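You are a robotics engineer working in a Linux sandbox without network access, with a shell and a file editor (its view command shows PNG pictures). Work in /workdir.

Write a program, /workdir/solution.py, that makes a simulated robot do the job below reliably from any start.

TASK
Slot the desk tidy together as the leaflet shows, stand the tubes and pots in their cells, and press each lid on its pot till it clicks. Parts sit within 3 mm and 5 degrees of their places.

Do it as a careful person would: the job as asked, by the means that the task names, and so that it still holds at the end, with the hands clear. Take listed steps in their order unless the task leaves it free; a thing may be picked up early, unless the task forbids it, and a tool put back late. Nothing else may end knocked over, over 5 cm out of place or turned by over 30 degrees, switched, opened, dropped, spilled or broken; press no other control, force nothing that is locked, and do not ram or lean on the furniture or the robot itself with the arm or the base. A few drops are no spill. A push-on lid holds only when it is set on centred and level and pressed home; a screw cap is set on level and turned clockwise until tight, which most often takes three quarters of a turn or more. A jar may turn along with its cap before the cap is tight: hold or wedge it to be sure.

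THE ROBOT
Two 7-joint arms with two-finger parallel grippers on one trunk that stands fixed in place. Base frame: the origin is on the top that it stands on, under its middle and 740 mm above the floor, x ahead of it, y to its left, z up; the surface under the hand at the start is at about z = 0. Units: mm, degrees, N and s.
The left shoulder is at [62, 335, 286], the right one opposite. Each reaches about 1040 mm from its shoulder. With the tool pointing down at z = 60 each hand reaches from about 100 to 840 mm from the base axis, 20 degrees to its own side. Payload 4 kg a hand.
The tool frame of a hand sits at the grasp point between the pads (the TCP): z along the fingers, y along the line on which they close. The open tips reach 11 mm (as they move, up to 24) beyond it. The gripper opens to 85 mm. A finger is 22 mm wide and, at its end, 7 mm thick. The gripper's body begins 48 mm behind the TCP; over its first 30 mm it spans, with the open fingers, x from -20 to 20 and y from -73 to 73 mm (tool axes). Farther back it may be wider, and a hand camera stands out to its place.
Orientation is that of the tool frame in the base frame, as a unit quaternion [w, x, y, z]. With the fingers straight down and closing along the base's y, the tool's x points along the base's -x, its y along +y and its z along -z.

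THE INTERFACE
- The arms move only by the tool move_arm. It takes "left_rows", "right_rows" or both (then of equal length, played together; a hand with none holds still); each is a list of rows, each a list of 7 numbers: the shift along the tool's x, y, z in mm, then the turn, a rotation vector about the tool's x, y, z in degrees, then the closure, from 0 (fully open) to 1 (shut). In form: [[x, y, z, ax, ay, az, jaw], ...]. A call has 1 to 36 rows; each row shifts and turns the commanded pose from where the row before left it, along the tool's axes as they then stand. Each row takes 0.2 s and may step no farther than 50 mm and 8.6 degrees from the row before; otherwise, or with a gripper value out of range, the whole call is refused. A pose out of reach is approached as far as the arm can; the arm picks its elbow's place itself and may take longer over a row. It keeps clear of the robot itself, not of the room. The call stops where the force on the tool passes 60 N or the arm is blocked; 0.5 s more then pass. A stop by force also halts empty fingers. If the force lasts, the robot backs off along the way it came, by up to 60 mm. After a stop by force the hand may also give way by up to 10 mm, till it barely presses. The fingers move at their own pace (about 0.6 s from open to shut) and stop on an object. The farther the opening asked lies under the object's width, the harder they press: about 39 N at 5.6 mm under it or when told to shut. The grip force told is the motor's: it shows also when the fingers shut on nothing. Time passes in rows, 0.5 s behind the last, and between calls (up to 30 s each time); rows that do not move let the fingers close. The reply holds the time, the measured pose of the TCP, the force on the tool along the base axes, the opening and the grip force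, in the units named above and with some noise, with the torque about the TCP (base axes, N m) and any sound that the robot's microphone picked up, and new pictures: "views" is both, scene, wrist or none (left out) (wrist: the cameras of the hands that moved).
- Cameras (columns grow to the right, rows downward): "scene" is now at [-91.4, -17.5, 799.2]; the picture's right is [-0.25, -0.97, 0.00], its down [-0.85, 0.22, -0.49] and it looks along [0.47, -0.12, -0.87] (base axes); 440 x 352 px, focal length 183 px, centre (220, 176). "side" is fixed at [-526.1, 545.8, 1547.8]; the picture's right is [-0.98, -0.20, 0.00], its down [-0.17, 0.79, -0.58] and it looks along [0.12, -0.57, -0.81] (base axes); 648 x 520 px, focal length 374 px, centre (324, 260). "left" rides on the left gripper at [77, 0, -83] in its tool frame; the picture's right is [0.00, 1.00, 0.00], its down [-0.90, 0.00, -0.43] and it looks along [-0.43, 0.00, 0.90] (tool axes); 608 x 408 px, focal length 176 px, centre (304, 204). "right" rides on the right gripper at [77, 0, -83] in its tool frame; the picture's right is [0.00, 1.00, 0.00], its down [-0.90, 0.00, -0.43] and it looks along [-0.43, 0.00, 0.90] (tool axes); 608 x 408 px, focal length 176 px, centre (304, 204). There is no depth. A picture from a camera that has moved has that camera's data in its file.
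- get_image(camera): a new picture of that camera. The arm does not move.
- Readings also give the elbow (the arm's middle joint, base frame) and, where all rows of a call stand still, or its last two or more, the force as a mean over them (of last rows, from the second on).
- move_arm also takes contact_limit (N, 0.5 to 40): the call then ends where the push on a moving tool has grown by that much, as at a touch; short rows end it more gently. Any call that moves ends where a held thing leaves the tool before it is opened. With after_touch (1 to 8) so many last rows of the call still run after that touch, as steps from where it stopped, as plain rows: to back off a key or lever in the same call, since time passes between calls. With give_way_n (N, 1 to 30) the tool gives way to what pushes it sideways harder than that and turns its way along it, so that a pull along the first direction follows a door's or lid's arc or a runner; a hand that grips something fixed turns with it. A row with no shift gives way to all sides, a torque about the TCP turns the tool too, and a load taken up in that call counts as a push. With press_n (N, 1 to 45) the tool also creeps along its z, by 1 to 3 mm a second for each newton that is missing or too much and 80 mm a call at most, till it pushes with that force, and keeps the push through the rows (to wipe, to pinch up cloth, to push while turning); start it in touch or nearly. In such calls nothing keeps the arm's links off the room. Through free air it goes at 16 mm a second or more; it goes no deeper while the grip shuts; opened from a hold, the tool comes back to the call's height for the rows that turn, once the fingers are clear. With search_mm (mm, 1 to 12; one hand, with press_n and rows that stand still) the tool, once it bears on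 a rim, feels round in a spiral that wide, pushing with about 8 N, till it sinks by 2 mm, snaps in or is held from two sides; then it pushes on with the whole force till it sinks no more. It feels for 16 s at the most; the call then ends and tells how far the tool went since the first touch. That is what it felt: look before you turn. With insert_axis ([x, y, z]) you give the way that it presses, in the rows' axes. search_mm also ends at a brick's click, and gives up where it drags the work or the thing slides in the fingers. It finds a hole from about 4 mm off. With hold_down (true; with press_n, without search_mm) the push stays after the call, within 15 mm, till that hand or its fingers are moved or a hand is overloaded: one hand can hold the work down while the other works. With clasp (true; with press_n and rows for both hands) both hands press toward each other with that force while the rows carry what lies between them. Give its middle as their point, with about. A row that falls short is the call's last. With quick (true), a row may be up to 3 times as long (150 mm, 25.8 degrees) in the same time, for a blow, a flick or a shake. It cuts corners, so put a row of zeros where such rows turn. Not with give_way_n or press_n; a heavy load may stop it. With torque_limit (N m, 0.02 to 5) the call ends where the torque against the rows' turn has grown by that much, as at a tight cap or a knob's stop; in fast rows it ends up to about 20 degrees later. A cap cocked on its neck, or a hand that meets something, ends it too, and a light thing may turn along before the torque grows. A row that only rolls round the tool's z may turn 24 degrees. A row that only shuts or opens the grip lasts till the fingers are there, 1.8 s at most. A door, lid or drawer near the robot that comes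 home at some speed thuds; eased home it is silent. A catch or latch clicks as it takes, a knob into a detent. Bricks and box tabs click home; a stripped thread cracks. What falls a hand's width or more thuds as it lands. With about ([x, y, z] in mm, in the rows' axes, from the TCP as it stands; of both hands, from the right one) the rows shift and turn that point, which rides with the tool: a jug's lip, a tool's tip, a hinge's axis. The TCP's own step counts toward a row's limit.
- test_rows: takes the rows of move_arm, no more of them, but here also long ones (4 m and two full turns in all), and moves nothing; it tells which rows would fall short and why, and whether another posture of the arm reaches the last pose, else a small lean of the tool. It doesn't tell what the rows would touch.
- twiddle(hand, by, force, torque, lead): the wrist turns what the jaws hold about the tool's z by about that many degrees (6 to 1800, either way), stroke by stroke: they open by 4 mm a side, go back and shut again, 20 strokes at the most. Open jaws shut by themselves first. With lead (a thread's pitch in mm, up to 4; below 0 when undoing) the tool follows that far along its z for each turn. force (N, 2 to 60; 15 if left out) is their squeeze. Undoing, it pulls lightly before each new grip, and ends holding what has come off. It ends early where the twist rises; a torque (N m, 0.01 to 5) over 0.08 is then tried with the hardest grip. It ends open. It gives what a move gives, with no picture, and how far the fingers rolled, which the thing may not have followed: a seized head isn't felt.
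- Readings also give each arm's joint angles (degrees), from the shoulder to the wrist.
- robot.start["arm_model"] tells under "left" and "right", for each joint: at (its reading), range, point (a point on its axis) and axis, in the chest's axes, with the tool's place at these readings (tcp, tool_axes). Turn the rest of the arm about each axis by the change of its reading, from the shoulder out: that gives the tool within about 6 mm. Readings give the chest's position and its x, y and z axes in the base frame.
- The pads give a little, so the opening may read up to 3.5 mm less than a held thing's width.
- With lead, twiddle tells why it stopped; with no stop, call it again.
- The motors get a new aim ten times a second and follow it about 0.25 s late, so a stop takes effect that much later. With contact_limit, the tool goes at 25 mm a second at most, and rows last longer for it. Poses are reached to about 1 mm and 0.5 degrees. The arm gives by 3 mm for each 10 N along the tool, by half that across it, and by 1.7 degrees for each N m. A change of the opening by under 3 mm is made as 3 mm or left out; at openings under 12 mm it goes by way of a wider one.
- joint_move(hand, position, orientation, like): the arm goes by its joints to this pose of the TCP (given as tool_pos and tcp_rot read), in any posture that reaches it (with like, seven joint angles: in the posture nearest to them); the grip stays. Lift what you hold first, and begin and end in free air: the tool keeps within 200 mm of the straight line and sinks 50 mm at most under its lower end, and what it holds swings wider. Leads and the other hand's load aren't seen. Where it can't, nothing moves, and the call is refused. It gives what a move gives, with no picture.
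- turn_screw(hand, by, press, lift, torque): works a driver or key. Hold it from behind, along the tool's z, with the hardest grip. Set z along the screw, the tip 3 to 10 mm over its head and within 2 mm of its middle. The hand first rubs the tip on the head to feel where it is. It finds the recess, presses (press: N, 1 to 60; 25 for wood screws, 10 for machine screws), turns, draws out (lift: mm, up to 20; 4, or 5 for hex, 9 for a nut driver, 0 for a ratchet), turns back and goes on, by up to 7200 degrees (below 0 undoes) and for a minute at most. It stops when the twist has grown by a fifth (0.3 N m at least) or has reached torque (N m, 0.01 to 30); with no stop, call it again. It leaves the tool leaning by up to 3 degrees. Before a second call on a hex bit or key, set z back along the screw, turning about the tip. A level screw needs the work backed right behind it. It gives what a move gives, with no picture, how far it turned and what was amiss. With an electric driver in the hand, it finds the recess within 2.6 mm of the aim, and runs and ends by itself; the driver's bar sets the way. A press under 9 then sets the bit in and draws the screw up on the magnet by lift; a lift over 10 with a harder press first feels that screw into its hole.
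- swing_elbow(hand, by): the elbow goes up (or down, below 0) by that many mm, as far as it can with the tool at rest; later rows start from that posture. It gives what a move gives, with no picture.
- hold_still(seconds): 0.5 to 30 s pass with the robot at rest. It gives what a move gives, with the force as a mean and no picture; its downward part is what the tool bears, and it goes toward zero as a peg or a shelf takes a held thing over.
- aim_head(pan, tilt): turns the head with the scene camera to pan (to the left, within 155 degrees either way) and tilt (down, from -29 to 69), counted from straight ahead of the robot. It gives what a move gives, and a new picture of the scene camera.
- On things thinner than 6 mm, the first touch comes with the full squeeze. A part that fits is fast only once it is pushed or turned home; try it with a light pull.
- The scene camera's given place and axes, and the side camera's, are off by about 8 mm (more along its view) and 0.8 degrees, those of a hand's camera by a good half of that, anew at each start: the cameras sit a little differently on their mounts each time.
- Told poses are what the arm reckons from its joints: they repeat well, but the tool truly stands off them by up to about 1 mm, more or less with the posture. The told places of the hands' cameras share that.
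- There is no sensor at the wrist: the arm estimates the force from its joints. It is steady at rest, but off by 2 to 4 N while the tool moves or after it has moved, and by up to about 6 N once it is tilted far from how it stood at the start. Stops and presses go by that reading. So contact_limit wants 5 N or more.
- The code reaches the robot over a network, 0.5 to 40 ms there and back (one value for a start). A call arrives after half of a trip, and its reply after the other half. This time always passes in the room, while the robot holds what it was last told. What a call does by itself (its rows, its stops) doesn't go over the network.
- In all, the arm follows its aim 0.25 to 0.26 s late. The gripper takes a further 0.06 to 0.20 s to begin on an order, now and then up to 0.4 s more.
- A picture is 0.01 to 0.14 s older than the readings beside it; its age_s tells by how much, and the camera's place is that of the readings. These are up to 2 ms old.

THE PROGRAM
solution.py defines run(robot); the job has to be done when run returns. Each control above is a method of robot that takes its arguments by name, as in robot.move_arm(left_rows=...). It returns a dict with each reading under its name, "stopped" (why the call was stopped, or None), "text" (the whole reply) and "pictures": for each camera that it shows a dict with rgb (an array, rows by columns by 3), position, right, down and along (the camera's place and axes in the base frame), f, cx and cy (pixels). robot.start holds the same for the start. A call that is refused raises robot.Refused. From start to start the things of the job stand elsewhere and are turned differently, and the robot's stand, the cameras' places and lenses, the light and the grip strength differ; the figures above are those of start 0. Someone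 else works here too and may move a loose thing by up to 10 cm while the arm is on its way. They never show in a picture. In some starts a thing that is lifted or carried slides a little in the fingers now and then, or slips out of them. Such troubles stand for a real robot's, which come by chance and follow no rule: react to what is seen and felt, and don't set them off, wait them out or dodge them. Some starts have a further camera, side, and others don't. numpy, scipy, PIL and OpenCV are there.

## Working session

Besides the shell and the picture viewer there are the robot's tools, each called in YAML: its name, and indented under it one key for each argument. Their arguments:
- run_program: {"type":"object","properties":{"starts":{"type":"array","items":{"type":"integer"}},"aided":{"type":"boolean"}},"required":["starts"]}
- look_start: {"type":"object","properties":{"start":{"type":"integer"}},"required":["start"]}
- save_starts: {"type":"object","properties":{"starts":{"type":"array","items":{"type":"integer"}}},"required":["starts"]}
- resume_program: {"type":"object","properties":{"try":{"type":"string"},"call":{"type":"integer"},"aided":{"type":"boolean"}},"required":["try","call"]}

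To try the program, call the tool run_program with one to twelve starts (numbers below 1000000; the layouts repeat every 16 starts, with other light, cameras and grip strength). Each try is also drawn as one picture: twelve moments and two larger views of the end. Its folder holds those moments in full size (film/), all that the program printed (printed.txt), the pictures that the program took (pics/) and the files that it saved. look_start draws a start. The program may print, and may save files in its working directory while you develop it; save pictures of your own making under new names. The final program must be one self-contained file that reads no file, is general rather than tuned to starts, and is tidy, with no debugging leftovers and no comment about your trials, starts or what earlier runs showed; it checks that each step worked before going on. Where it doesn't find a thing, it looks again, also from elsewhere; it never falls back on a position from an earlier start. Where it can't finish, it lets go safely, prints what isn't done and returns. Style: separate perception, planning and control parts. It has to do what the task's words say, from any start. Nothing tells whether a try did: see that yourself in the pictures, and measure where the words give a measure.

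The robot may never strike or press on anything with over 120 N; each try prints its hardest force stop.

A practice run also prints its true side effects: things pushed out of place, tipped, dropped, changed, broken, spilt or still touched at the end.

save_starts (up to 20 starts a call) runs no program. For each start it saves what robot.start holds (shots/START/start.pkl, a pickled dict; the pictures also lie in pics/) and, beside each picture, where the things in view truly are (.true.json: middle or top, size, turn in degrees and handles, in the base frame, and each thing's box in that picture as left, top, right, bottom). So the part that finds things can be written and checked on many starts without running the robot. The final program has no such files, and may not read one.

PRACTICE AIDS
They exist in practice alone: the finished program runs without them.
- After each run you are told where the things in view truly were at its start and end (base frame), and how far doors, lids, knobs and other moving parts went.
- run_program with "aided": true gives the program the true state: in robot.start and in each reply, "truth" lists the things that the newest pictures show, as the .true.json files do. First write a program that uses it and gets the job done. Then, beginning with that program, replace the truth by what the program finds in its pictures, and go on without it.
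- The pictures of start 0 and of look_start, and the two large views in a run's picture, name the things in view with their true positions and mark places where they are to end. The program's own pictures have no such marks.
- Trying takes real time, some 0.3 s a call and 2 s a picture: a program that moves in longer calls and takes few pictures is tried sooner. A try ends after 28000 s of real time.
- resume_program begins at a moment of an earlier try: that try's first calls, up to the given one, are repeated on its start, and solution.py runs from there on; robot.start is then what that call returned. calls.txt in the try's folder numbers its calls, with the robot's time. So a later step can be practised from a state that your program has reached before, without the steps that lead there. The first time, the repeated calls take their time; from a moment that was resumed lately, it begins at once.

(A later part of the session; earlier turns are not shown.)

```bash
cd /workdir && cat dev/rec.py dev/dv.py; ls runs; ls runs/013* | head -50
```

```text
# ---- development recorder ----
import pickle as _pk, sys as _sys, time as _tm
np.set_printoptions(precision=1,suppress=True,linewidth=200)
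_S={'truth':[], 'n':0, 'time':0}
_LOGF=open('log.txt','w')
def log(*a):
    print(f"{_S['time']:.0f} v{_S['n']-1}",*a,file=_LOGF,flush=True)
_look=Arm.look
def _rec_look(self,*a,**k):
    v=_look(self,*a,**k)
    f=_sys._getframe(1); tags=[]
    while f and len(tags)<4: tags.append(f.f_code.co_name); f=f.f_back
    _S['truth']=self.reply.get('truth') or []; _S['n']+=1; _S['time']=self.reply['time']
    with open('views.pkl','ab') as fh:
        _pk.dump(dict(tag='<'.join(tags),side=self.side,rgb=v.rgb.astype(np.uint8),f=v.focal,tool=(v.tool.pos,v.tool.rot),opening=v.opening,
                  mount=(self.mount.pos,self.mount.rot),time=self.reply['time'],truth=self.reply.get('truth')),fh)
    return v
Arm.look=_rec_look
def _extra(r): return [l[:170] for l in r['text'].split('\n') if l.strip() and not l.startswith(('left_','right_','time','chest','head','left joints','right joints','stopped','pictures'))]
def _short(s): return s and ('TOUCH' if 'changed by as much' in s else s[-90:])
_follow=Arm.follow
def _rec_follow(self,poses,**o):
    s=_follow(self,poses,**o); _S['time']=self.reply['time']
    e=_extra(self.reply) if 'views' not in o else [l for l in _extra(self.reply) if 'heard' in l]
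    if (s and 'changed by as much' not in s) or e: log('   !',_short(s),e,self.pose.pos,self.joints.round())
    return s
Arm.follow=_rec_follow
_re=Arm.raise_elbow
def _rec_re(self):
    j=self.joints; p=self.pose; t=self.reply['time']; _re(self)
    if abs(j[2])>15: log('   elbow',j.round(),'->',self.joints.round(),self.pose.pos-p.pos,round(self.reply['time']-t,1))
Arm.raise_elbow=_rec_re
_NAME={p:p.name.replace(' tube',' pen tube').replace(' pot',' little pot' if p in POTS else ' pot') for p in PARTS}
for _p in SLOPING: _NAME[_p]='sloping panel'
def _tr(name,near=None):
    T=[t for t in _S['truth'] if t['name']==name]
    if near is not None: T.sort(key=lambda t:np.linalg.norm(np.array(t['centre'])-near))
    return T[0] if T else None
def _mid(p): return np.array([0,0,36.5 if p in SLOPING else p.height/2])
def _err(p,pose):
    t=pose and _tr(_NAME[p],pose.apply(_mid(p)))
    return f"err{pose.local(t['centre'])-_mid(p)} tilt{t['tilt']}" if t else ''
def _berr(pose):
    t=_tr('grooved base')
    return f"berr{pose.local(t['centre'])[:2]} {wrap(t['yaw']-pose.yaw):.1f}" if t else ''
def _fit(f): return f"s{f.share():.2f} n{f.count()} fl{f.count(FLUTES)}"
def _arm(j): a=j.arm; return f"{a.pose.pos} F{a.force} op{a.opening} {_short(a.reply['stopped']) or ''}"
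def _held(j):
    h=j.hold
    if not h: return ''
    d=h.taken@h.grasp.inverse(); sl=np.r_[d.apply(_mid(h.part))-_mid(h.part),turn_vector(d.rot)]
    return (f"SLIP{sl} " if np.abs(sl).max()>.01 else '')+'held '+_err(h.part,h.pose(j.arm.pose))
def note(tag,*a):
    if tag in('found','searched') or (tag=='confirm' and len(a)==2): log(' ',tag,a[0].name,f"{a[1].sureness:.2f}",a[1].pose and a[1].pose.pos[:2],_err(a[0],a[1].pose))
    elif tag=='confirm': log(' ',tag,_fit(a[1]),'own',_fit(a[2]),_err(a[0],a[2].pose))
    elif tag=='calibrated': d=CAMERA_MOUNT.inverse()@a[0]; log(tag,d.pos,turn_vector(d.rot),_fit(a[1]),a[1].pose.pos,_berr(a[1].pose))
    elif tag=='rack': log(tag,a[1].pose.pos,round(a[1].pose.yaw,1),_fit(a[1]))
    elif tag in('track','refound'): log(' ',tag,_fit(a[1]),'moved',a[0].scene.base.local(a[1].pose.pos)[:2],_berr(a[1].pose),_held(a[0]))
    elif tag=='plan': q=a[1]; log('PART',a[0].name,q.arm.side,round(q.cost),q.grasp.pos,round(math.degrees(math.acos(-q.grasp.rot[2,2]))),q.spin_from,q.spin_to)
    elif tag=='seated': log(' ',tag,a[1],round(a[2],1),_arm(a[0]),_held(a[0]))
    elif tag=='inspect':
        j,p,f,pose=a; t=_tr(_NAME[p],f.pose.apply(_mid(p))); b=_tr('grooved base')
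        log(' ',tag,p.name,_fit(f),(pose.pos-p.home.pos)[:2],t and b and f"TRUE{level(*b['centre'][:2],0,b['yaw']).local(t['centre'])-p.home.apply(_mid(p))} tilt{t['tilt']}")
    elif tag=='lies': log(tag,_tr(_NAME[a[1]],a[0].arm.pose.pos*[1,1,0]),[t for t in _S['truth'] if t['tilt']>5])
    else: log(' ',tag,*[_arm(x) if isinstance(x,Job) else x for x in a])
_run=run
def run(robot):
    try: _run(robot)
    finally: log('END'); print('time',_S['time'],'views',_S['n'])
import sys,pickle,glob,numpy as np,cv2,types,os
sys.path.insert(0,'/workdir/dev')
src=''.join(open(f).read() for f in sorted(glob.glob('/workdir/dev/src/*.py')))
open('/tmp/sol_mod.py','w').write(src); sys.path.insert(0,'/tmp')
from sol_mod import *
from vt import save
np.set_printoptions(precision=2,suppress=True,linewidth=200)
def rundir(n):
    if isinstance(n,tuple): return sorted(glob.glob(f'/workdir/runs/{int(n[0]):03d}_start{n[1]}'))[0]
    if isinstance(n,str): return sorted(glob.glob(f'/workdir/runs/*_start{n}'))[-1]
    return sorted(glob.glob(f'/workdir/runs/{int(n):03d}_*'))[0]
def truth(s):
    import json
    return {(t['name'] if t['name']!='sloping panel' else f"sl{i}"):t for i,t in enumerate(json.load(open(f'/workdir/shots/{s%16}/pics/000_scene.true.json'))['things'])}
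def views(n,mount=None):
    out=[]
    with open(rundir(n)+'/views.pkl','rb') as fh:
        while True:
            try: d=pickle.load(fh)
            except EOFError: break
            v=View(dict(rgb=d['rgb'],f=d['f'],cx=304,cy=204),Pose(*d['tool']),d['opening'],Pose(*d['mount']))
            v.tag,v.side,v.time,v.truth=d['tag'],d['side'],d['time'],d['truth']; out.append(v)
    for s in('left','right'):
        vs=[v for v in out if v.side==s]
        for v in vs: v.remount(vs[-1].mount)
    return out
def pic(v,sc=1.5,crop=None,gain=1,pts=(),mask=False,text=None):
    im=v.rgb.copy()
    if gain!=1: im=255*(im/255)**(1/gain)
    if mask: im[v.free==0]=im[v.free==0]*[1,.6,.6]+[40,0,0]
    x0,y0,x1,y1=crop or (0,0,608,408)
    im=np.clip(cv2.resize(im[y0:y1,x0:x1],None,fx=sc,fy=sc,interpolation=cv2.INTER_CUBIC),0,255).astype(np.uint8)
    for P,col in pts:
        P=np.asarray(P,float)
        if not len(P): continue
        q=v.project(P) if P.shape[-1]==3 else P
        for a in q.reshape(-1,2):
            if np.abs(a).max()<3000: cv2.circle(im,(int(((a[0]+.5-x0)*sc-.5)*16),int(((a[1]+.5-y0)*sc-.5)*16)),16,col,-1,cv2.LINE_AA,4)
    if text: cv2.putText(im,str(text),(3,14),0,0.5,(255,255,0),1)
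    return im
def flat(v,frame,ur,vr,res=4,gain=1,grid=10):
    a=np.arange(ur[0],ur[1],1/res);b=np.arange(vr[1],vr[0],-1/res)
    P=frame.apply(np.stack(np.broadcast_arrays(a[None],b[:,None],0.),-1))
    im=np.clip(v.pick(v.rgb,v.project(P),cv2.INTER_CUBIC),0,255)
    im=(255*(im/255.)**(1/gain)).astype(np.uint8)
    if grid:
        for g in range(int(np.ceil(ur[0]/grid))*grid,int(ur[1]),grid):
            c=int((g-ur[0])*res); cv2.putText(im,str(g),(c-10,12),0,0.33,(0,255,255),1)
            for h in range(int(np.ceil(vr[0]/grid))*grid,int(vr[1]),grid):
                r=int((vr[1]-h)*res); cv2.circle(im,(c,r),1,(0,255,255),-1)
        for h in range(int(np.ceil(vr[0]/grid))*grid,int(vr[1]),grid):
            r=int((vr[1]-h)*res); cv2.putText(im,str(h),(2,r+4),0,0.33,(0,255,255),1)
    return im
002_start1
003_start0
004_start0
005_start0
006_start0
007_start0
008_start0
009_start0
010_start16
010_start17
010_start18
010_start19
010_start20
010_start21
010_start22
010_start23
011_start24
011_start25
011_start26
011_start27
011_start28
011_start29
011_start30
011_start31
012_start16
012_start20
012_start21
012_start28
013_start33
013_start34
013_start35
013_start39
runs/013_start33:
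calls.txt
film
film.png
log.txt
pics
printed.txt
solution.py
views.pkl

runs/013_start34:
calls.txt
film
film.png
log.txt
pics
printed.txt
solution.py
views.pkl

runs/013_start35:
calls.txt
film
film.png
log.txt
pics
printed.txt
solution.py
views.pkl

runs/013_start39:
calls.txt
film
film.png
log.txt
pics
printed.txt
solution.py
views.pkl
```

```bash
cd /workdir && dev/lg.sh 013_start35 | cut -c1-170
```

```text
23 v1 elbow [36 14 -22 122 7 46 118] -> [36 14 -22 122 7 46 118] [0 0.2 0.4] 0.9
38 v5 elbow [75 18 25 107 -9 56 -107] -> [75 18 25 108 -9 56 -107] [-0.3 0.1 0.1] 0.8
41 v6 elbow [97 14 19 122 7 51 -129] -> [97 14 19 122 7 51 -128] [1.2 -0.2 -0.1] 0.9
42 v7 calibrated [0.3 -0.3 -3.2] [-0.6 0 0.4] s0.98 n2491 fl0 [229.8 -46.6 -1.4] berr[1.8 0.4] 0.6
47 v7 elbow [92 -51 56 97 44 111 -21] -> [57 -9 80 97 9 84 32] [0.2 0 -0.5] 2.8
53 v7 elbow [11 5 -47 90 4 87 31] -> [11 5 -47 90 4 87 31] [1.2 -0.1 -0.2] 0.9
57 v8 elbow [6 11 -28 82 5 88 -33] -> [6 11 -28 82 5 88 -33] [-0.1 0 -0.1] 0.8
65 v10 elbow [52 27 -24 103 13 53 -76] -> [62 25 -8 103 4 52 -67] [-0.2 0 0.3] 1.4
70 v11 elbow [57 30 -28 98 17 66 3] -> [64 28 -18 98 12 65 8] [-0.1 0.2 0.4] 1.2
74 v12 elbow [38 16 -16 120 1 36 21] -> [38 16 -16 120 1 36 20] [0.1 -0.1 -0.1] 0.8
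79 v13 elbow [42 32 -40 93 22 63 97] -> [58 27 -15 94 8 60 110] [-0.4 0 0.4] 1.6
84 v15 calibrated [-0.8 -0.9 -10.1] [0.8 0.3 0.1] s0.97 n2471 fl0 [228.6 -47 -0.6] berr[0.6 -0] 0.4
84 v15 rack [356.8 212.4 0] -90.3 s0.78 n1083 fl232
84 v15 rack [471.7 0 0] 0.0 s0.72 n1470 fl428
84 v15 found purple tube 0.85 [567.6 -289.3] err[-0.6 0.3 0] tilt0
84 v15 found teal tube 0.79 [334 -282.3] err[-1 -0.7 0] tilt0
84 v15 found blue tube 0.92 [437.5 -289.7] err[-0.5 -0.3 0] tilt0
84 v15 found yellow pot 0.84 [314.8 -197.9] err[-0.8 -0.1 0] tilt0
84 v15 found orange pot 0.90 [405.8 -181.8] err[-0.8 -0.2 0] tilt0
84 v15 found red pot 0.70 [198.3 -229.6] err[-1.3 -0.4 0] tilt0
84 v15 found yellow pot lid 0.74 [533.3 288.2] 
84 v15 found orange pot lid 0.89 [264 89] err[-3 2 0] tilt0
84 v15 found red pot lid 0.88 [372.1 83.1] err[-2.1 0.9 0] tilt0
84 v15 PART sloping panel 1 left 12 [0 0 60.3] 0 0.0 0.0
95 v15 elbow [36 11 28 124 -7 46 -3] -> [36 11 28 124 -7 46 -3] [0.2 -0.1 0] 0.9
97 v16 confirm s0.93 n156 fl58 own s0.94 n16 fl16 err[0.6 -0.5 0.5] tilt0
103 v17 confirm s0.87 n251 fl99 own s0.88 n30 fl30 err[0.4 -0.1 0.5] tilt0
105 v17 grip [355.5 263.2 66.6] F[0.4 0.5 1.4] op4.0 
111 v19 track s0.95 n348 fl0 moved [-0.2 0.1] berr[0.8 -0.1] 0.4 held err[0.2 -0.6 -0.4] tilt0
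113 v20 track s0.91 n294 fl0 moved [0.1 -0.1] berr[0.7 -0] 0.4 held err[0 -0.6 0.2] tilt4
123 v21 seated [0.3 2.3 1.5] 0.2 [312.2 -50.3 67.5] F[-0.6 1.1 2.5] op4.0 held err[-0.7 0.1 0.6] tilt0
128 v22 track s0.93 n347 fl14 moved [-0.4 0.9] berr[0.1 0] -0.2 
128 v22 inspect sloping panel 1 s0.82 n14 fl14 [-0.1 0] TRUE[0 0.5 1.5] tilt0
128 v22 PART sloping panel 2 left 11 [0 0 60.3] 0 0.0 0.0
131 v22 elbow [40 13 26 123 -8 46 -9] -> [41 13 26 123 -8 46 -9] [-0.3 -0.3 -0.1] 0.8
132 v23 confirm s0.97 n142 fl44 own s0.88 n15 fl15 err[0.3 -0.1 0.5] tilt0
136 v24 confirm s0.88 n233 fl66 own s0.91 n31 fl31 err[0.6 0.2 0.5] tilt0
137 v24 grip [355.1 229.3 65.8] F[0.7 0.7 2.4] op4.0 
143 v26 track s0.96 n300 fl16 moved [-0.1 -0.4] berr[0.3 0.4] -0.2 held err[-0.2 0.3 0.4] tilt0
146 v27 track s0.78 n175 fl4 moved [0.2 0] berr[0.1 0.4] -0.2 held err[-0.1 0.6 -0.4] tilt4
153 v28 seated [0.1 2.2 1.6] 0.1 [257 -50.4 66.8] F[0 0.6 1] op4.0 held err[0 -0.1 0.5] tilt0
158 v29 track s0.93 n293 fl30 moved [-0.7 1.6] berr[0.7 -0.2] 0.1 
158 v29 inspect sloping panel 2 s0.88 n15 fl15 [-0.5 0] TRUE[0 0.5 1.5] tilt0
158 v29 PART sloping panel 3 left 11 [0 0 60.3] 0 0.0 0.0
161 v29 elbow [46 14 26 121 -8 47 -14] -> [46 14 26 121 -8 47 -14] [0 -0.3 -0.1] 0.8
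162 v30 confirm s0.97 n145 fl29 own s0.94 n16 fl16 err[0.3 -0.3 0.5] tilt0
169 v31 confirm s0.95 n246 fl53 own s0.88 n30 fl30 err[0.3 0 0.5] tilt0
170 v31 grip [355.4 195.3 66.2] F[-0.2 -1 1.4] op4.0 
176 v33 track s0.97 n254 fl28 moved [0.1 -0.3] berr[0.7 0.1] 0.2 held err[0.4 0 -0.1] tilt0
179 v34 track s0.75 n148 fl5 moved [0.1 0.6] berr[0.6 -0.5] 0.4 held err[0.4 0.5 0.2] tilt4
188 v35 seated [0.4 2.3 1.4] 0.1 [201.1 -51.4 67] F[0.5 -0.6 -0.1] op4.0 held err[0.1 0 0.7] tilt0
194 v36 track s0.96 n254 fl47 moved [-0.4 1.2] berr[1 0.2] -0.2 
194 v36 inspect sloping panel 3 s0.82 n14 fl14 [0 0] TRUE[0 0.5 1.5] tilt0
194 v36 PART sloping panel 4 left 8 [0 0 60.3] 0 0.0 0.0
196 v36 elbow [49 16 25 118 -9 48 -19] -> [50 16 25 118 -9 48 -20] [-0.5 0 -0.3] 0.8
198 v37 confirm s0.97 n169 fl16 own s0.94 n16 fl16 err[0.3 -0.2 0.5] tilt0
204 v38 confirm s0.96 n290 fl32 own s0.94 n32 fl32 err[0.2 0.9 0.5] tilt0
206 v38 grip [354.9 160.8 66] F[0.7 -0.4 1.1] op4.0 
212 v40 track s0.95 n211 fl42 moved [0 -0.2] berr[0.9 0.5] -0.1 held err[0.2 0.4 0.3] tilt0
214 v41 track s0.59 n91 fl29 moved [-1.6 1.4] berr[2.6 -0.9] -0.1 held err[0.1 0.4 0.2] tilt4
219 v41 retry [147.4 -51.6 78.9] F[-0.7 1.5 2.4] op4.0 TOUCH
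222 v42 track s0.63 n95 fl29 moved [-0.5 0.2] berr[3.1 -1.1] -0.1 held err[-0.3 0.6 -0.2] tilt4
226 v42 retry [147.8 -52 79.3] F[2.1 -0.1 2.9] op4.0 TOUCH
229 v43 track s0.61 n94 fl29 moved [0.4 -0] berr[2.7 -1] -0.1 held err[-0.3 0.3 -0.1] tilt4
238 v44 seated [1.3 2.2 1.5] 0.0 [146.3 -53.7 66.9] F[0.7 0.6 1.5] op4.0 held err[0.3 0.1 0.6] tilt0
243 v45 track s0.82 n175 fl44 moved [0.3 0.6] berr[1.4 0.3] -0.3 
243 v45 inspect sloping panel 4 s0.82 n14 fl14 [0.9 0] TRUE[0 0 1.5] tilt0
243 v45 PART tall slotted panel left 9 [0 0 66.3] 0 0.0 0.0
248 v46 confirm s0.95 n211 fl66 own s1.00 n24 fl24 err[-0.5 -0.3 -0] tilt0
253 v47 confirm s0.83 n280 fl98 own s1.00 n43 fl43 err[-0.5 -0.4 -0] tilt0
255 v47 grip [504.6 0.2 71.8] F[0.2 0.6 1.8] op4.0 
260 v48 elbow [53 29 -24 90 13 64 100] -> [63 27 -8 90 4 63 107] [0 -0.1 -0.5] 1.3
262 v49 track s0.89 n203 fl52 moved [0.6 -0.3] berr[0.8 0.6] -0.2 held err[-0.4 -0.8 0.1] tilt0
264 v50 track s0.78 n160 fl45 moved [-0.6 0.2] berr[1.3 0.4] -0.2 held err[0.1 -0.6 -0.1] tilt0
273 v51 seated [-0.6 0.4 0.7] 0.2 [231.7 -109.1 80.9] F[0.9 0.4 2] op4.0 held err[0 -1 -0.1] tilt0
278 v52 track s0.85 n212 fl76 moved [0.2 -0.2] berr[1.2 0.6] -0.1 
278 v52 inspect tall slotted panel s1.00 n24 fl24 [0 0.5] TRUE[-1 0 0] tilt0
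278 v52 PART medium slotted panel left 9 [0 0 52.3] 0 0.0 0.0
282 v53 confirm s0.95 n181 fl43 own s1.00 n24 fl24 err[-0.7 -0.5 0] tilt0
286 v54 confirm s0.83 n285 fl76 own s1.00 n43 fl43 err[-0.4 -0.5 0] tilt0
287 v54 grip [470.7 0.2 58] F[-1.5 -0.1 2.6] op4.0 
293 v56 track s0.94 n173 fl68 moved [-0.1 0.1] berr[1.3 0.5] -0.2 held err[-0.1 -0.7 -0] tilt0
296 v57 track s0.96 n151 fl50 moved [0 -0] berr[1.2 0.6] -0.2 held err[-0.1 -0.3 0.8] tilt0
304 v58 seated [0.3 0 0.4] 0.1 [230.7 -52.3 66.8] F[0.4 -0.2 1.2] op4.0 held err[-0.4 -0.9 0.2] tilt0
310 v59 track s0.92 n196 fl92 moved [0.2 -0.3] berr[1 0.8] -0.2 
310 v59 inspect medium slotted panel s0.92 n22 fl22 [0 0.1] TRUE[0 -1 0] tilt0
310 v59 PART low slotted panel left 7 [0 0 38.3] 0 0.0 0.0
313 v60 confirm s0.98 n180 fl24 own s1.00 n24 fl24 err[-0.6 -0.2 0] tilt0
320 v61 confirm s0.96 n297 fl43 own s1.00 n43 fl43 err[-0.6 -0.3 -0] tilt0
321 v61 grip [436.5 -0.2 44.3] F[-0.5 0.1 2.2] op4.0 
327 v63 track s0.88 n186 fl98 moved [-0.3 0.1] berr[1.3 0.7] -0.3 held err[0.1 -0.5 0.3] tilt0
330 v64 track s0.85 n137 fl72 moved [0.1 0.1] berr[1.2 0.6] -0.3 held err[-0.2 -0.2 0.8] tilt0
335 v65 seated [-0.4 -0.2 0.3] 0.3 [230.7 3.8 53] F[0.7 -0.5 2] op4.0 held err[-0.2 -0.3 0.3] tilt0
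340 v66 track s0.88 n217 fl123 moved [0.1 0] berr[1.1 0.6] -0.1 
340 v66 inspect low slotted panel s0.92 n22 fl22 [0 0.2] TRUE[-1 -1 0] tilt0
340 v66 PART purple tube right 14 [0 0 90.1] 0 240.0 90.0
345 v66 elbow [5 -1 34 98 1 83 39] -> [5 -1 34 98 1 83 39] [-0.2 -0.6 0] 0.8
349 v66 elbow [149 -48 117 87 44 72 22] -> [166 -36 153 87 18 61 44] [-0.3 0.5 0.7] 2.0
353 v67 confirm purple tube 0.82 [568.4 -289.1] err[-1.4 0.1 0] tilt0
359 v68 confirm purple tube 0.76 [568.7 -288.7] err[-1.7 -0.3 0] tilt0
361 v68 grip [568.5 -288.8 89.9] F[-1.9 -0.8 -1.4] op42.9 
366 v69 elbow [156 9 102 123 -10 60 42] -> [163 4 104 123 -5 58 35] [0.4 -0.1 0.2] 1.2
368 v70 track s0.90 n226 fl121 moved [-1.3 -0.3] berr[2.4 0.9] 0.0 held err[2.3 -1.2 -0.2] tilt0
371 v71 track s0.88 n223 fl119 moved [0.1 -0.2] berr[2.3 1.1] 0.0 held err[1.8 -0.6 0.6] tilt0
380 v72 seated [0.5 5 -1] 2.3 [175.8 -79.9 104.4] F[-0.2 -0.9 -0.6] op42.9 SLIP[3.4 -0.1 -1.2 0.1 -2.3 -0] held err[-1.1 -0.7 1.7] tilt0
385 v73 track s0.89 n227 fl124 moved [-0.2 -0.1] berr[2.5 1.2] -0.0 
385 v73 inspect purple tube s0.96 n92 fl0 [-0.1 0.6] TRUE[-1 1 0] tilt0
385 v73 PART teal tube right 7 [0 0 102.1] 0 300.0 170.0
387 v73 elbow [58 11 57 129 -13 46 128] -> [59 11 57 129 -13 46 128] [-0.2 0.2 0] 0.8
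389 v74 confirm teal tube 0.98 [333.8 -281.9] err[-0.8 -1.1 0] tilt0
394 v75 confirm teal tube 0.82 [333.3 -281.5] err[-0.3 -1.5 0] tilt0
395 v75 grip [333.8 -282.1 102.8] F[0.2 -0.2 -1.9] op43.2 
400 v76 elbow [84 4 31 115 -2 62 118] -> [84 4 31 116 -3 61 118] [0.2 -0.2 0.2] 0.8
401 v77 track s0.80 n173 fl98 moved [0.2 0.2] berr[2.3 1.1] -0.1 held err[0.4 -0.3 -0.3] tilt0
404 v78 track s0.80 n163 fl90 moved [0.1 0.1] berr[2.2 0.9] 0.0 held err[0.4 -0.4 -0.6] tilt0
413 v79 seated [-4.7 0.8 -1] 2.1 [232.7 -79.7 117.5] F[-0.7 -1.9 -0.5] op43.2 SLIP[3.3 0 -1.3 0 -2.1 -0] held err[-2.1 0 1.7] tilt0
417 v80 track s0.84 n195 fl109 moved [0.2 -0.1] berr[2 1.1] -0.1 
417 v80 inspect teal tube s1.00 n96 fl0 [-0.9 -0.3] TRUE[-3 -1 0] tilt0
417 v80 PART blue tube right 4 [0 0 114.1] 0 310.0 180.0
420 v80 elbow [43 25 50 112 -24 54 150] -> [21 20 20 112 -9 49 134] [0 0.8 0.4] 1.8
422 v81 confirm blue tube 0.98 [437.1 -289.2] err[-0.1 -0.8 0] tilt0
426 v82 confirm blue tube 0.91 [436.6 -288.7] err[0.4 -1.3 0] tilt0
427 v82 grip [437.1 -289.6 113.9] F[-0.4 -0.9 0] op43.2 
433 v84 track s0.83 n196 fl108 moved [-0.3 0.2] berr[2.3 0.9] -0.0 held err[0.5 0.1 -0.5] tilt0
435 v85 track s0.88 n197 fl110 moved [0.2 -0.3] berr[2.1 1.2] -0.1 held err[0.9 -0.8 -0.2] tilt0
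444 v86 seated [-6.9 -0.7 -1.4] 2.6 [289.1 -79.2 128.8] F[-0.8 -1 0.4] op43.2 SLIP[4.6 0.1 -1.9 0 -2.9 0] held err[-3.3 0.1 2.2] tilt0
448 v87 track s0.85 n189 fl104 moved [-0.1 0.3] berr[2.2 0.9] -0.1 
448 v87 inspect blue tube s0.99 n95 fl0 [-1 -1] TRUE[-3 -2 0] tilt0
448 v87 PART yellow pot right 15 [0 0 72.6] 0 230.0 90.0
453 v87 elbow [48 9 23 127 -5 44 29] -> [48 9 23 128 -5 44 29] [0 0.4 0.1] 0.9
454 v88 confirm yellow pot 0.88 [315.4 -197.6] err[-1.4 -0.4 0] tilt0
459 v89 confirm yellow pot 0.78 [315.8 -196.9] err[-1.8 -1.1 0] tilt0
461 v89 grip [315.4 -197.5 72.9] F[-2.5 -1.8 0] op42.9 
467 v91 track s0.88 n177 fl73 moved [0.3 -0.1] berr[1.9 1] 0.3 held err[1.7 -0.9 -0] tilt0
469 v92 track s0.90 n181 fl79 moved [-0.1 -0.5] berr[2 1.4] 0.2 held err[2.1 -0.4 0.2] tilt0
476 v93 seated [0.3 4.3 -1.8] 3.1 [175.9 -22.9 85.6] F[-0.5 -1.2 5.1] op42.9 SLIP[3.7 0 -0.2 0 -3.1 0] held err[-0.8 -0.8 2.6] tilt0
481 v94 track s0.85 n195 fl102 moved [-0.2 0.3] berr[2.2 1.1] 0.2 
481 v94 inspect yellow pot s1.00 n96 fl0 [-0.1 0.5] TRUE[-1 0 0] tilt0
481 v94 PART orange pot right 20 [0 0 72.6] 0 230.0 130.0
484 v94 elbow [38 20 20 112 -9 50 37] -> [39 20 20 112 -9 49 36] [-0.2 0.5 0.2] 0.9
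486 v95 confirm orange pot 0.92 [406.8 -181.5] err[-1.8 -0.5 0] tilt0
490 v96 confirm orange pot 0.85 [407 -180.9] err[-2 -1.1 0] tilt0
491 v96 grip [406.9 -181.3 73.1] F[-0.9 -1.5 -0.4] op42.9 
497 v98 track s0.89 n185 fl79 moved [0.3 0.1] berr[1.9 1.1] 0.2 held err[1.4 -0.3 0.2] tilt1
499 v99 track s0.90 n180 fl74 moved [0.2 -0.3] berr[1.7 1.4] 0.2 held err[1 -0.7 -0.2] tilt1
508 v100 seated [-0.1 -0.6 2] 0.0 [231.9 -23.3 87.6] F[2.1 -0.6 -2.9] op42.2 SLIP[0.2 0.1 1.8 0 0 -0] held err[1.6 -1.1 -0.3] tilt0
513 v101 track s0.87 n193 fl88 moved [-0.3 0.4] berr[2 1] 0.2 
513 v101 inspect orange pot s1.00 n96 fl0 [-0.7 0.4] TRUE[-2 0 0] tilt0
513 v101 PART red pot right 33 [0 0 73.5] 24 210.0 40.0
517 v101 elbow [50 14 20 128 -5 63 4] -> [50 14 20 128 -5 63 4] [0.5 -0.2 0.1] 0.8
519 v102 confirm red pot 0.70 [198.6 -229.8] err[-1.6 -0.2 0] tilt0
522 v103 confirm red pot 0.57 [200.1 -228.7] err[-3.1 -1.3 0] tilt0
524 v103 grip [198.1 -230 73.7] F[-1.6 -1.1 -1.6] op43.2 
529 v105 track s0.87 n177 fl63 moved [0.7 0.7] berr[1.3 0.3] 0.1 held err[3.2 -0.1 -0.2] tilt0
531 v106 track s0.87 n166 fl53 moved [-0.2 -0.2] berr[1.5 0.5] 0.1 held err[3.9 -0.1 0.3] tilt0
539 v107 seated [2.8 1.5 2.2] 1.0 [286 -25.2 88.9] F[-1 -1.1 -1.1] op43.2 SLIP[3.5 0 1.3 0 -1.1 -0] held err[1.1 -0.6 1.5] tilt0
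544 v108 track s0.83 n180 fl64 moved [0.2 0.1] berr[1.3 0.4] 0.1 
544 v108 inspect red pot s1.00 n96 fl0 [2 2.3] TRUE[2 2 0] tilt0
544 v108 PART yellow pot lid left 14 [0 0 38.2] 0 100.0 210.0
548 v108 elbow [15 0 47 97 1 84 42] -> [15 0 47 97 1 84 42] [0.1 0 -0.1] 0.9
552 v109 confirm yellow pot lid 0.84 [534 288.3] 
556 v110 confirm yellow pot lid 0.61 [531.2 289.2] 
557 v110 grip [533.9 288.6 38.1] F[1.2 0.2 2] op14.9 
563 v111 elbow [59 19 -16 111 6 51 72] -> [59 18 -16 111 6 51 72] [0.8 0.5 0.2] 0.8
565 v112 track s0.87 n124 fl62 moved [0.1 -0.5] berr[1.1 0.9] -0.2 held 
566 v113 track s0.85 n76 fl45 moved [0.2 0.3] berr[0.9 0.6] -0.1 held 
573 v113 touch [172.9 -25.7 110.4] F[0.8 0.1 2.8] op14.9 TOUCH (([1 , 0.1, 1.9]), 0.2031604954728783)
576 v113 ! None ['heard: snap'] [173.3 -26.6 108.7] [63 26 -12 116 9 38 68]
576 v113 press [173.3 -26.6 108.7] F[-1.5 5.1 27.4] op14.9 (([0.6, 1.1, 0.2]), 0.2250488147262888)
579 v113 ! fell short [] [173.4 -25.8 122.6] [62 24 -13 116 9 40 69]
580 v114 track s0.86 n159 fl69 moved [-0.3 0] berr[1.2 0.6] -0.1 
580 v114 inspect yellow pot lid s0.85 n35 fl0 [-0.9 -1.4] None
580 v114 PART orange pot lid left 9 [0 0 38.2] 0 60.0 230.0
583 v115 confirm orange pot lid 0.70 [262.3 89.5] err[-1.3 1.5 0] tilt0
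587 v116 confirm orange pot lid 0.65 [261.6 90.5] err[-0.6 0.5 0] tilt0
589 v116 grip [262.2 89.8 38.7] F[0 0.5 0.6] op14.9 
593 v118 track s0.70 n119 fl73 moved [0 0.2] berr[1.3 0.4] 0.0 held err[0.1 -0.3 0.4] tilt1
595 v119 track s0.68 n87 fl56 moved [0.2 -0] berr[1.1 0.4] -0.0 held err[-0.4 0 0.8] tilt1
602 v119 touch [231.6 -25.2 110.7] F[1.3 0.1 3.5] op14.9 TOUCH (([0 , 0 , 1.6]), 0.02008392911330006)
604 v119 ! None ['heard: snap'] [232 -25.7 109.1] [58 28 -9 112 7 40 60]
604 v119 press [232 -25.7 109.1] F[-1.9 4.8 27.3] op14.9 (([-0.5, 0.7, 0]), 0.3434080904594951)
607 v119 ! fell short [] [231.5 -25 122.1] [57 26 -9 112 7 43 60]
609 v120 track s0.72 n131 fl80 moved [-0.2 -0.2] berr[1.3 0.6] -0.0 
609 v120 inspect orange pot lid s0.86 n42 fl0 [0.7 -0.1] TRUE[-2 0 0] tilt0
609 v120 PART red pot lid left 9 [0 0 38.2] 0 80.0 240.0
612 v121 confirm red pot lid 0.82 [370.4 83.6] err[-0.4 0.4 0] tilt0
618 v122 confirm red pot lid 0.72 [370.5 84.1] err[-0.5 -0.1 0] tilt0
620 v122 grip [370.5 83.6 37.9] F[-0.1 1.2 0.5] op13.9 
625 v124 track s0.78 n110 fl66 moved [0.2 0.2] berr[1.2 0.4] -0.0 held err[0.1 -0.3 0.8] tilt1
626 v125 track s0.80 n95 fl48 moved [0.1 0.1] berr[1.1 0.3] -0.0 SLIP[-2.1 -1.6 0 0 0 -0] held err[2.3 1.8 -0.1] tilt1
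633 v125 touch [284.6 -25.3 109.9] F[-0.4 0.3 2.4] op13.9 TOUCH (([0 , 0.6, 1.6]), 0.2750898608554178)
635 v125 ! None ['heard: snap'] [284.7 -26.2 108.6] [53 30 -6 108 4 42 58]
635 v125 press [284.7 -26.2 108.6] F[-1.9 4.7 26.6] op14.5 (([-0.3, 1.7, 0.4]), 0.2642994379618728)
639 v125 ! fell short [] [284 -25 120.9] [53 29 -7 107 4 44 58]
640 v126 track s0.79 n110 fl63 moved [-0.2 -0] berr[1.3 0.3] -0.0 
640 v126 inspect red pot lid s0.88 n35 fl0 [0.5 0.4] TRUE[1 0 0] tilt0
642 v126 elbow [51 22 -18 98 8 61 84] -> [51 22 -18 98 8 61 84] [-0.3 0.3 -0.4] 0.9
650 v128 elbow [82 20 20 100 -8 61 -83] -> [82 20 20 100 -8 61 -83] [0.1 -0.4 0.1] 0.9
652 v129 inspect sloping panel 1 s0.80 n24 fl24 [-0.1 0] TRUE[0 -1 1.5] tilt0
652 v129 inspect sloping panel 2 s0.69 n25 fl25 [0.3 -0] TRUE[0 -1 1.5] tilt0
652 v129 inspect sloping panel 3 s0.83 n29 fl29 [-0.1 0] TRUE[-1 -1 1.5] tilt0
652 v129 inspect sloping panel 4 s0.74 n20 fl20 [-0.3 0] TRUE[0 0 1.5] tilt0
652 v129 inspect tall slotted panel s0.88 n50 fl50 [0 -0.3] TRUE[-1 -1 0] tilt0
652 v129 inspect medium slotted panel s0.89 n50 fl50 [0 -0.1] TRUE[-1 -1 0] tilt0
652 v129 inspect low slotted panel s0.87 n39 fl39 [0 -0.1] TRUE[-1 -1 0] tilt0
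652 v129 inspect purple tube s1.00 n288 fl0 [-0.7 1.1] TRUE[-1 1 0] tilt0
652 v129 inspect teal tube s0.99 n285 fl0 [-1.9 -0.2] TRUE[-3 -1 0] tilt0
652 v129 inspect blue tube s1.00 n287 fl0 [-3.7 3.1] TRUE[-5 3 0] tilt0
652 v129 inspect yellow pot s0.00 n0 fl0 [-0.1 0.5] TRUE[-1 1 0] tilt0
652 v129 inspect orange pot s0.00 n0 fl0 [-0.7 0.4] TRUE[-2 0 0] tilt0
652 v129 inspect red pot s0.97 n28 fl0 [1.8 -0.5] TRUE[1 0 0] tilt0
652 v129 inspect yellow pot lid s0.72 n100 fl0 [-1.1 -1.1] None
652 v129 inspect orange pot lid s0.75 n104 fl0 [0.7 0.7] TRUE[-2 0 0] tilt0
652 v129 inspect red pot lid s0.63 n89 fl0 [0.3 1.2] TRUE[1 0 0] tilt0
652 v129 END
```

```bash
cd /workdir && cat > dev/t.py <<'E'
from dv import *
NAME={p:p.name.replace(' tube',' pen tube').replace(' pot',' little pot' if p in POTS else ' pot') for p in PARTS}
for r in [(13,33),(13,34),(13,35),(13,39),(12,16),(12,20),(12,21),(12,28)]:
    V=views(r)
    for side in ('right','left'):
      vs=[v for v in V[:16] if v.side==side]
      out=[]
      for p in TUBES+POTS:
        cs=[]
        for v in vs[:2]:
            t=[t for t in v.truth if t['name']==NAME[p]]
            if not t: continue
            pose=level(*t[0]['centre'][:2],0)
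            pts=np.concatenate([circle(CUP_RADIUS, z) for z in np.linspace(8.0, p.height - 8.0, 6)])
            facing=(unit(pose.local(v.camera.pos)-pts)*pts)[:,:2].sum(1)/CUP_RADIUS
            cs.append(v.colours(pose.apply(pts[facing>.15])))
        if not cs or not sum(map(len,cs)): out.append('-'); continue
        c=np.median(np.concatenate(cs),0); h=cv2.cvtColor(np.float32(c)[None,None]/255,cv2.COLOR_RGB2HSV)[0,0]
        out.append(f"{h[0]:.0f}/{h[1]:.2f}/{h[2]:.2f}")
      v=vs[0]
      mat=np.median(v.colours(np.array([[x,y,0] for x in range(150,450,10) for y in range(-150,150,10)],float)),0)
      h=cv2.cvtColor(np.float32(mat)[None,None]/255,cv2.COLOR_RGB2HSV)[0,0]
      if side=='right': print(r,side,*out,'mat',h)
V=views((13,35))
last=None
for i,v in enumerate(V):
    t=[t for t in v.truth if t['name']=='blue pen tube']
    if t and t[0]['centre']!=last: last=t[0]['centre']; print(i,v.tag,last)
E
python3 dev/t.py
```

```text
(13, 33) right 255/0.46/0.38 170/0.40/0.26 213/0.56/0.22 45/0.63/0.50 23/0.74/0.34 7/0.40/0.23 mat [29.07  0.22  0.46]
(13, 34) right 260/0.39/0.32 181/0.57/0.30 215/0.52/0.32 60/0.29/0.25 26/0.61/0.25 9/0.69/0.29 mat [31.93  0.33  0.6 ]
(13, 35) right 262/0.47/0.25 187/0.60/0.21 217/0.62/0.29 53/0.51/0.33 29/0.64/0.28 6/0.55/0.21 mat [165.89   0.32   0.3 ]
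(13, 39) right 310/0.33/0.16 179/0.60/0.23 214/0.56/0.27 48/0.64/0.40 24/0.81/0.25 5/0.58/0.25 mat [19.34  0.34  0.46]
(12, 16) right 299/0.25/0.28 175/0.57/0.19 217/0.59/0.38 47/0.57/0.41 29/0.51/0.35 8/0.56/0.32 mat [158.06   0.22   0.42]
(12, 20) right 261/0.43/0.32 182/0.57/0.28 219/0.58/0.34 49/0.58/0.35 22/0.80/0.30 6/0.58/0.32 mat [163.74   0.37   0.38]
(12, 21) right 299/0.27/0.20 172/0.59/0.13 216/0.59/0.29 48/0.55/0.37 18/0.67/0.37 5/0.59/0.30 mat [27.01  0.26  0.53]
(12, 28) right 247/0.47/0.47 187/0.64/0.23 219/0.67/0.47 50/0.52/0.48 32/0.44/0.37 4/0.50/0.34 mat [342.64   0.02   0.5 ]
0 views_from<survey<do<run [437.0, -290.0, 56.0]
84 track<install<do<run [288.0, -79.0, 197.0]
85 track<hover<lower_in<install [289.0, -81.0, 141.0]
86 seated<lower_in<install<do [289.0, -79.0, 71.0]
107 seated<lower_in<install<do [289.0, -81.0, 71.0]
108 track<install<do<run [291.0, -83.0, 71.0]
114 track<install<do<run [291.0, -84.0, 71.0]
```

```bash
cd /workdir && ls dev dev/pics start0/pics | head -80; cat runs/013_start35/printed.txt | tail -5
```

```text
dev:
build.sh
cal0.py
dv.py
e1.py
e2.py
e3.py
e4.py
e5.py
e6.py
e7.py
e8.py
e9.py
lg.sh
mont.py
pr.sh
rec.py
src
t.py
t2.py
tplan.py
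vt.py
xlib.py

start0/pics:
000_left.json
000_left.png
000_right.json
000_right.png
000_scene.json
000_scene.png
000_side.json
000_side.png
time 651.5 views 130ls: cannot access 'dev/pics': No such file or directory
```

View /workdir/runs/013_start35/film.png

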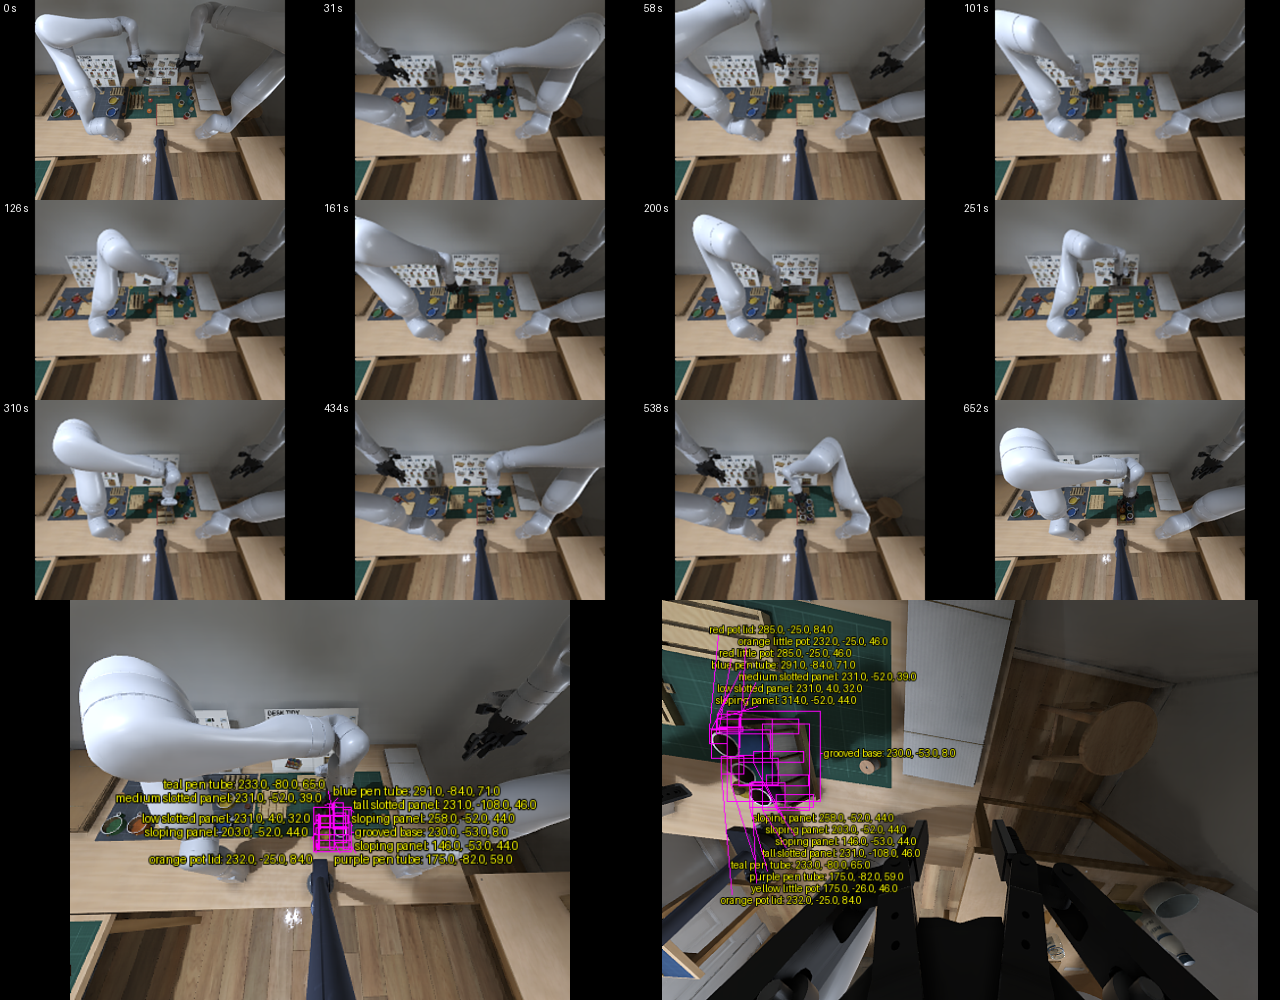

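```bash
cd /workdir && ls runs/004_start0/pics runs/003_start0/pics runs/005_start0/pics | head -70; ls *.png pics 2>/dev/null | head; cat dev/vt.py | head -30
```

```text
runs/003_start0/pics:
000_left.json
000_left.png
000_right.json
000_right.png
000_scene.json
000_scene.png
000_side.json
000_side.png
004_left.json
004_left.png
006_left.json
006_left.png
009_left.json
009_left.png
011_left.json
011_left.png
013_left.json
013_left.png
016_left.json
016_left.png
018_left.json
018_left.png
020_left.json
020_left.png
023_left.json
023_left.png
025_left.json
025_left.png
027_left.json
027_left.png
030_left.json
030_left.png
032_left.json
032_left.png

runs/004_start0/pics:
000_left.json
000_left.png
000_right.json
000_right.png
000_scene.json
000_scene.png
000_side.json
000_side.png
004_left.json
004_left.png
007_left.json
007_left.png
009_left.json
009_left.png
011_left.json
011_left.png
014_left.json
014_left.png
016_left.json
016_left.png
018_left.json
018_left.png
020_left.json
020_left.png
023_left.json
023_left.png
025_left.json
025_left.png
027_left.json
027_left.png
031_left.json
031_left.png
036_right.json
pics:
all_scene.png
m.png
m2.png
import numpy as np,cv2,json,pickle
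def load(f):
    p=json.load(open(f[:-4]+'.json')); p={k:(np.array(v) if isinstance(v,list) else v) for k,v in p.items()}
    p['rgb']=cv2.imread(f)[...,::-1].copy(); return p
def proj(p,P):
    d=np.asarray(P,float)-p['position']; z=d@p['along']
    return np.stack([p['cx']+p['f']*(d@p['right'])/z,p['cy']+p['f']*(d@p['down'])/z],-1)
def rect(p,o,u,v,ur,vr,res=5,grid=10,gain=1,off=0.5):
    a=np.arange(ur[0],ur[1],1/res);b=np.arange(vr[1],vr[0],-1/res)
    P=np.array(o,float)+a[None,:,None]*np.array(u,float)+b[:,None,None]*np.array(v,float)
    q=(proj(p,P)-off).astype(np.float32)
    im=cv2.remap(p['rgb'],q[...,0],q[...,1],cv2.INTER_CUBIC)
    if gain!=1: im=(255*(im/255.)**(1/gain)).astype(np.uint8)
    if grid:
        for g in range(int(np.ceil(ur[0]/grid))*grid,int(ur[1]),grid):
            c=int((g-ur[0])*res); cv2.line(im,(c,0),(c,8),(0,255,255),1); cv2.putText(im,str(g),(c-10,20),0,0.35,(0,255,255),1)
            for h in range(int(np.ceil(vr[0]/grid))*grid,int(vr[1]),grid):
                r=int((vr[1]-h)*res); cv2.circle(im,(c,r),1,(0,255,255),-1)
        for h in range(int(np.ceil(vr[0]/grid))*grid,int(vr[1]),grid):
            r=int((vr[1]-h)*res); cv2.putText(im,str(h),(2,r+4),0,0.35,(0,255,255),1)
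    return im
def save(f,ims,cols=1):
    if not isinstance(ims,list): ims=[ims]
    ims=[i if i.ndim==3 else np.dstack([i]*3) for i in ims]
    H=max(i.shape[0] for i in ims);W=max(i.shape[1] for i in ims)
    ims=[np.pad(i,((0,H-i.shape[0]),(0,W-i.shape[1]),(0,0))) for i in ims]
    while len(ims)%cols: ims.append(np.zeros_like(ims[0]))
    cv2.imwrite(f,np.vstack([np.hstack(ims[i:i+cols]) for i in range(0,len(ims),cols)])[...,::-1])
```

```bash
cd /workdir && cat > dev/t.py <<'E'
from vt import *
import glob
# pick the pictures that see the leaflet largest
C=np.array([640,-20,120.])
R=[]
for f in glob.glob('/workdir/runs/00[3-6]_start0/pics/*_[lr]*.png'):
    p=load(f); d=C-p['position']; z=d@p['along']
    if z>0:
        q=proj(p,C)
        if 100<q[0]<500 and 50<q[1]<300: R.append((np.linalg.norm(d),f))
R.sort(); print(R[:6])
save('/workdir/pics/m.png',[cv2.resize(load(f)['rgb'],None,fx=1.3,fy=1.3,interpolation=cv2.INTER_CUBIC) for _,f in R[:4]],2)
E
python3 dev/t.py
```

```text
[(np.float64(193.1027964582595), '/workdir/runs/003_start0/pics/016_left.png'), (np.float64(204.72542587573238), '/workdir/runs/003_start0/pics/013_left.png'), (np.float64(227.32879272102775), '/workdir/runs/003_start0/pics/004_left.png'), (np.float64(238.53563675057026), '/workdir/runs/003_start0/pics/006_left.png'), (np.float64(296.3169080562228), '/workdir/runs/003_start0/pics/009_left.png'), (np.float64(349.57724468277394), '/workdir/runs/003_start0/pics/000_left.png')]
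```

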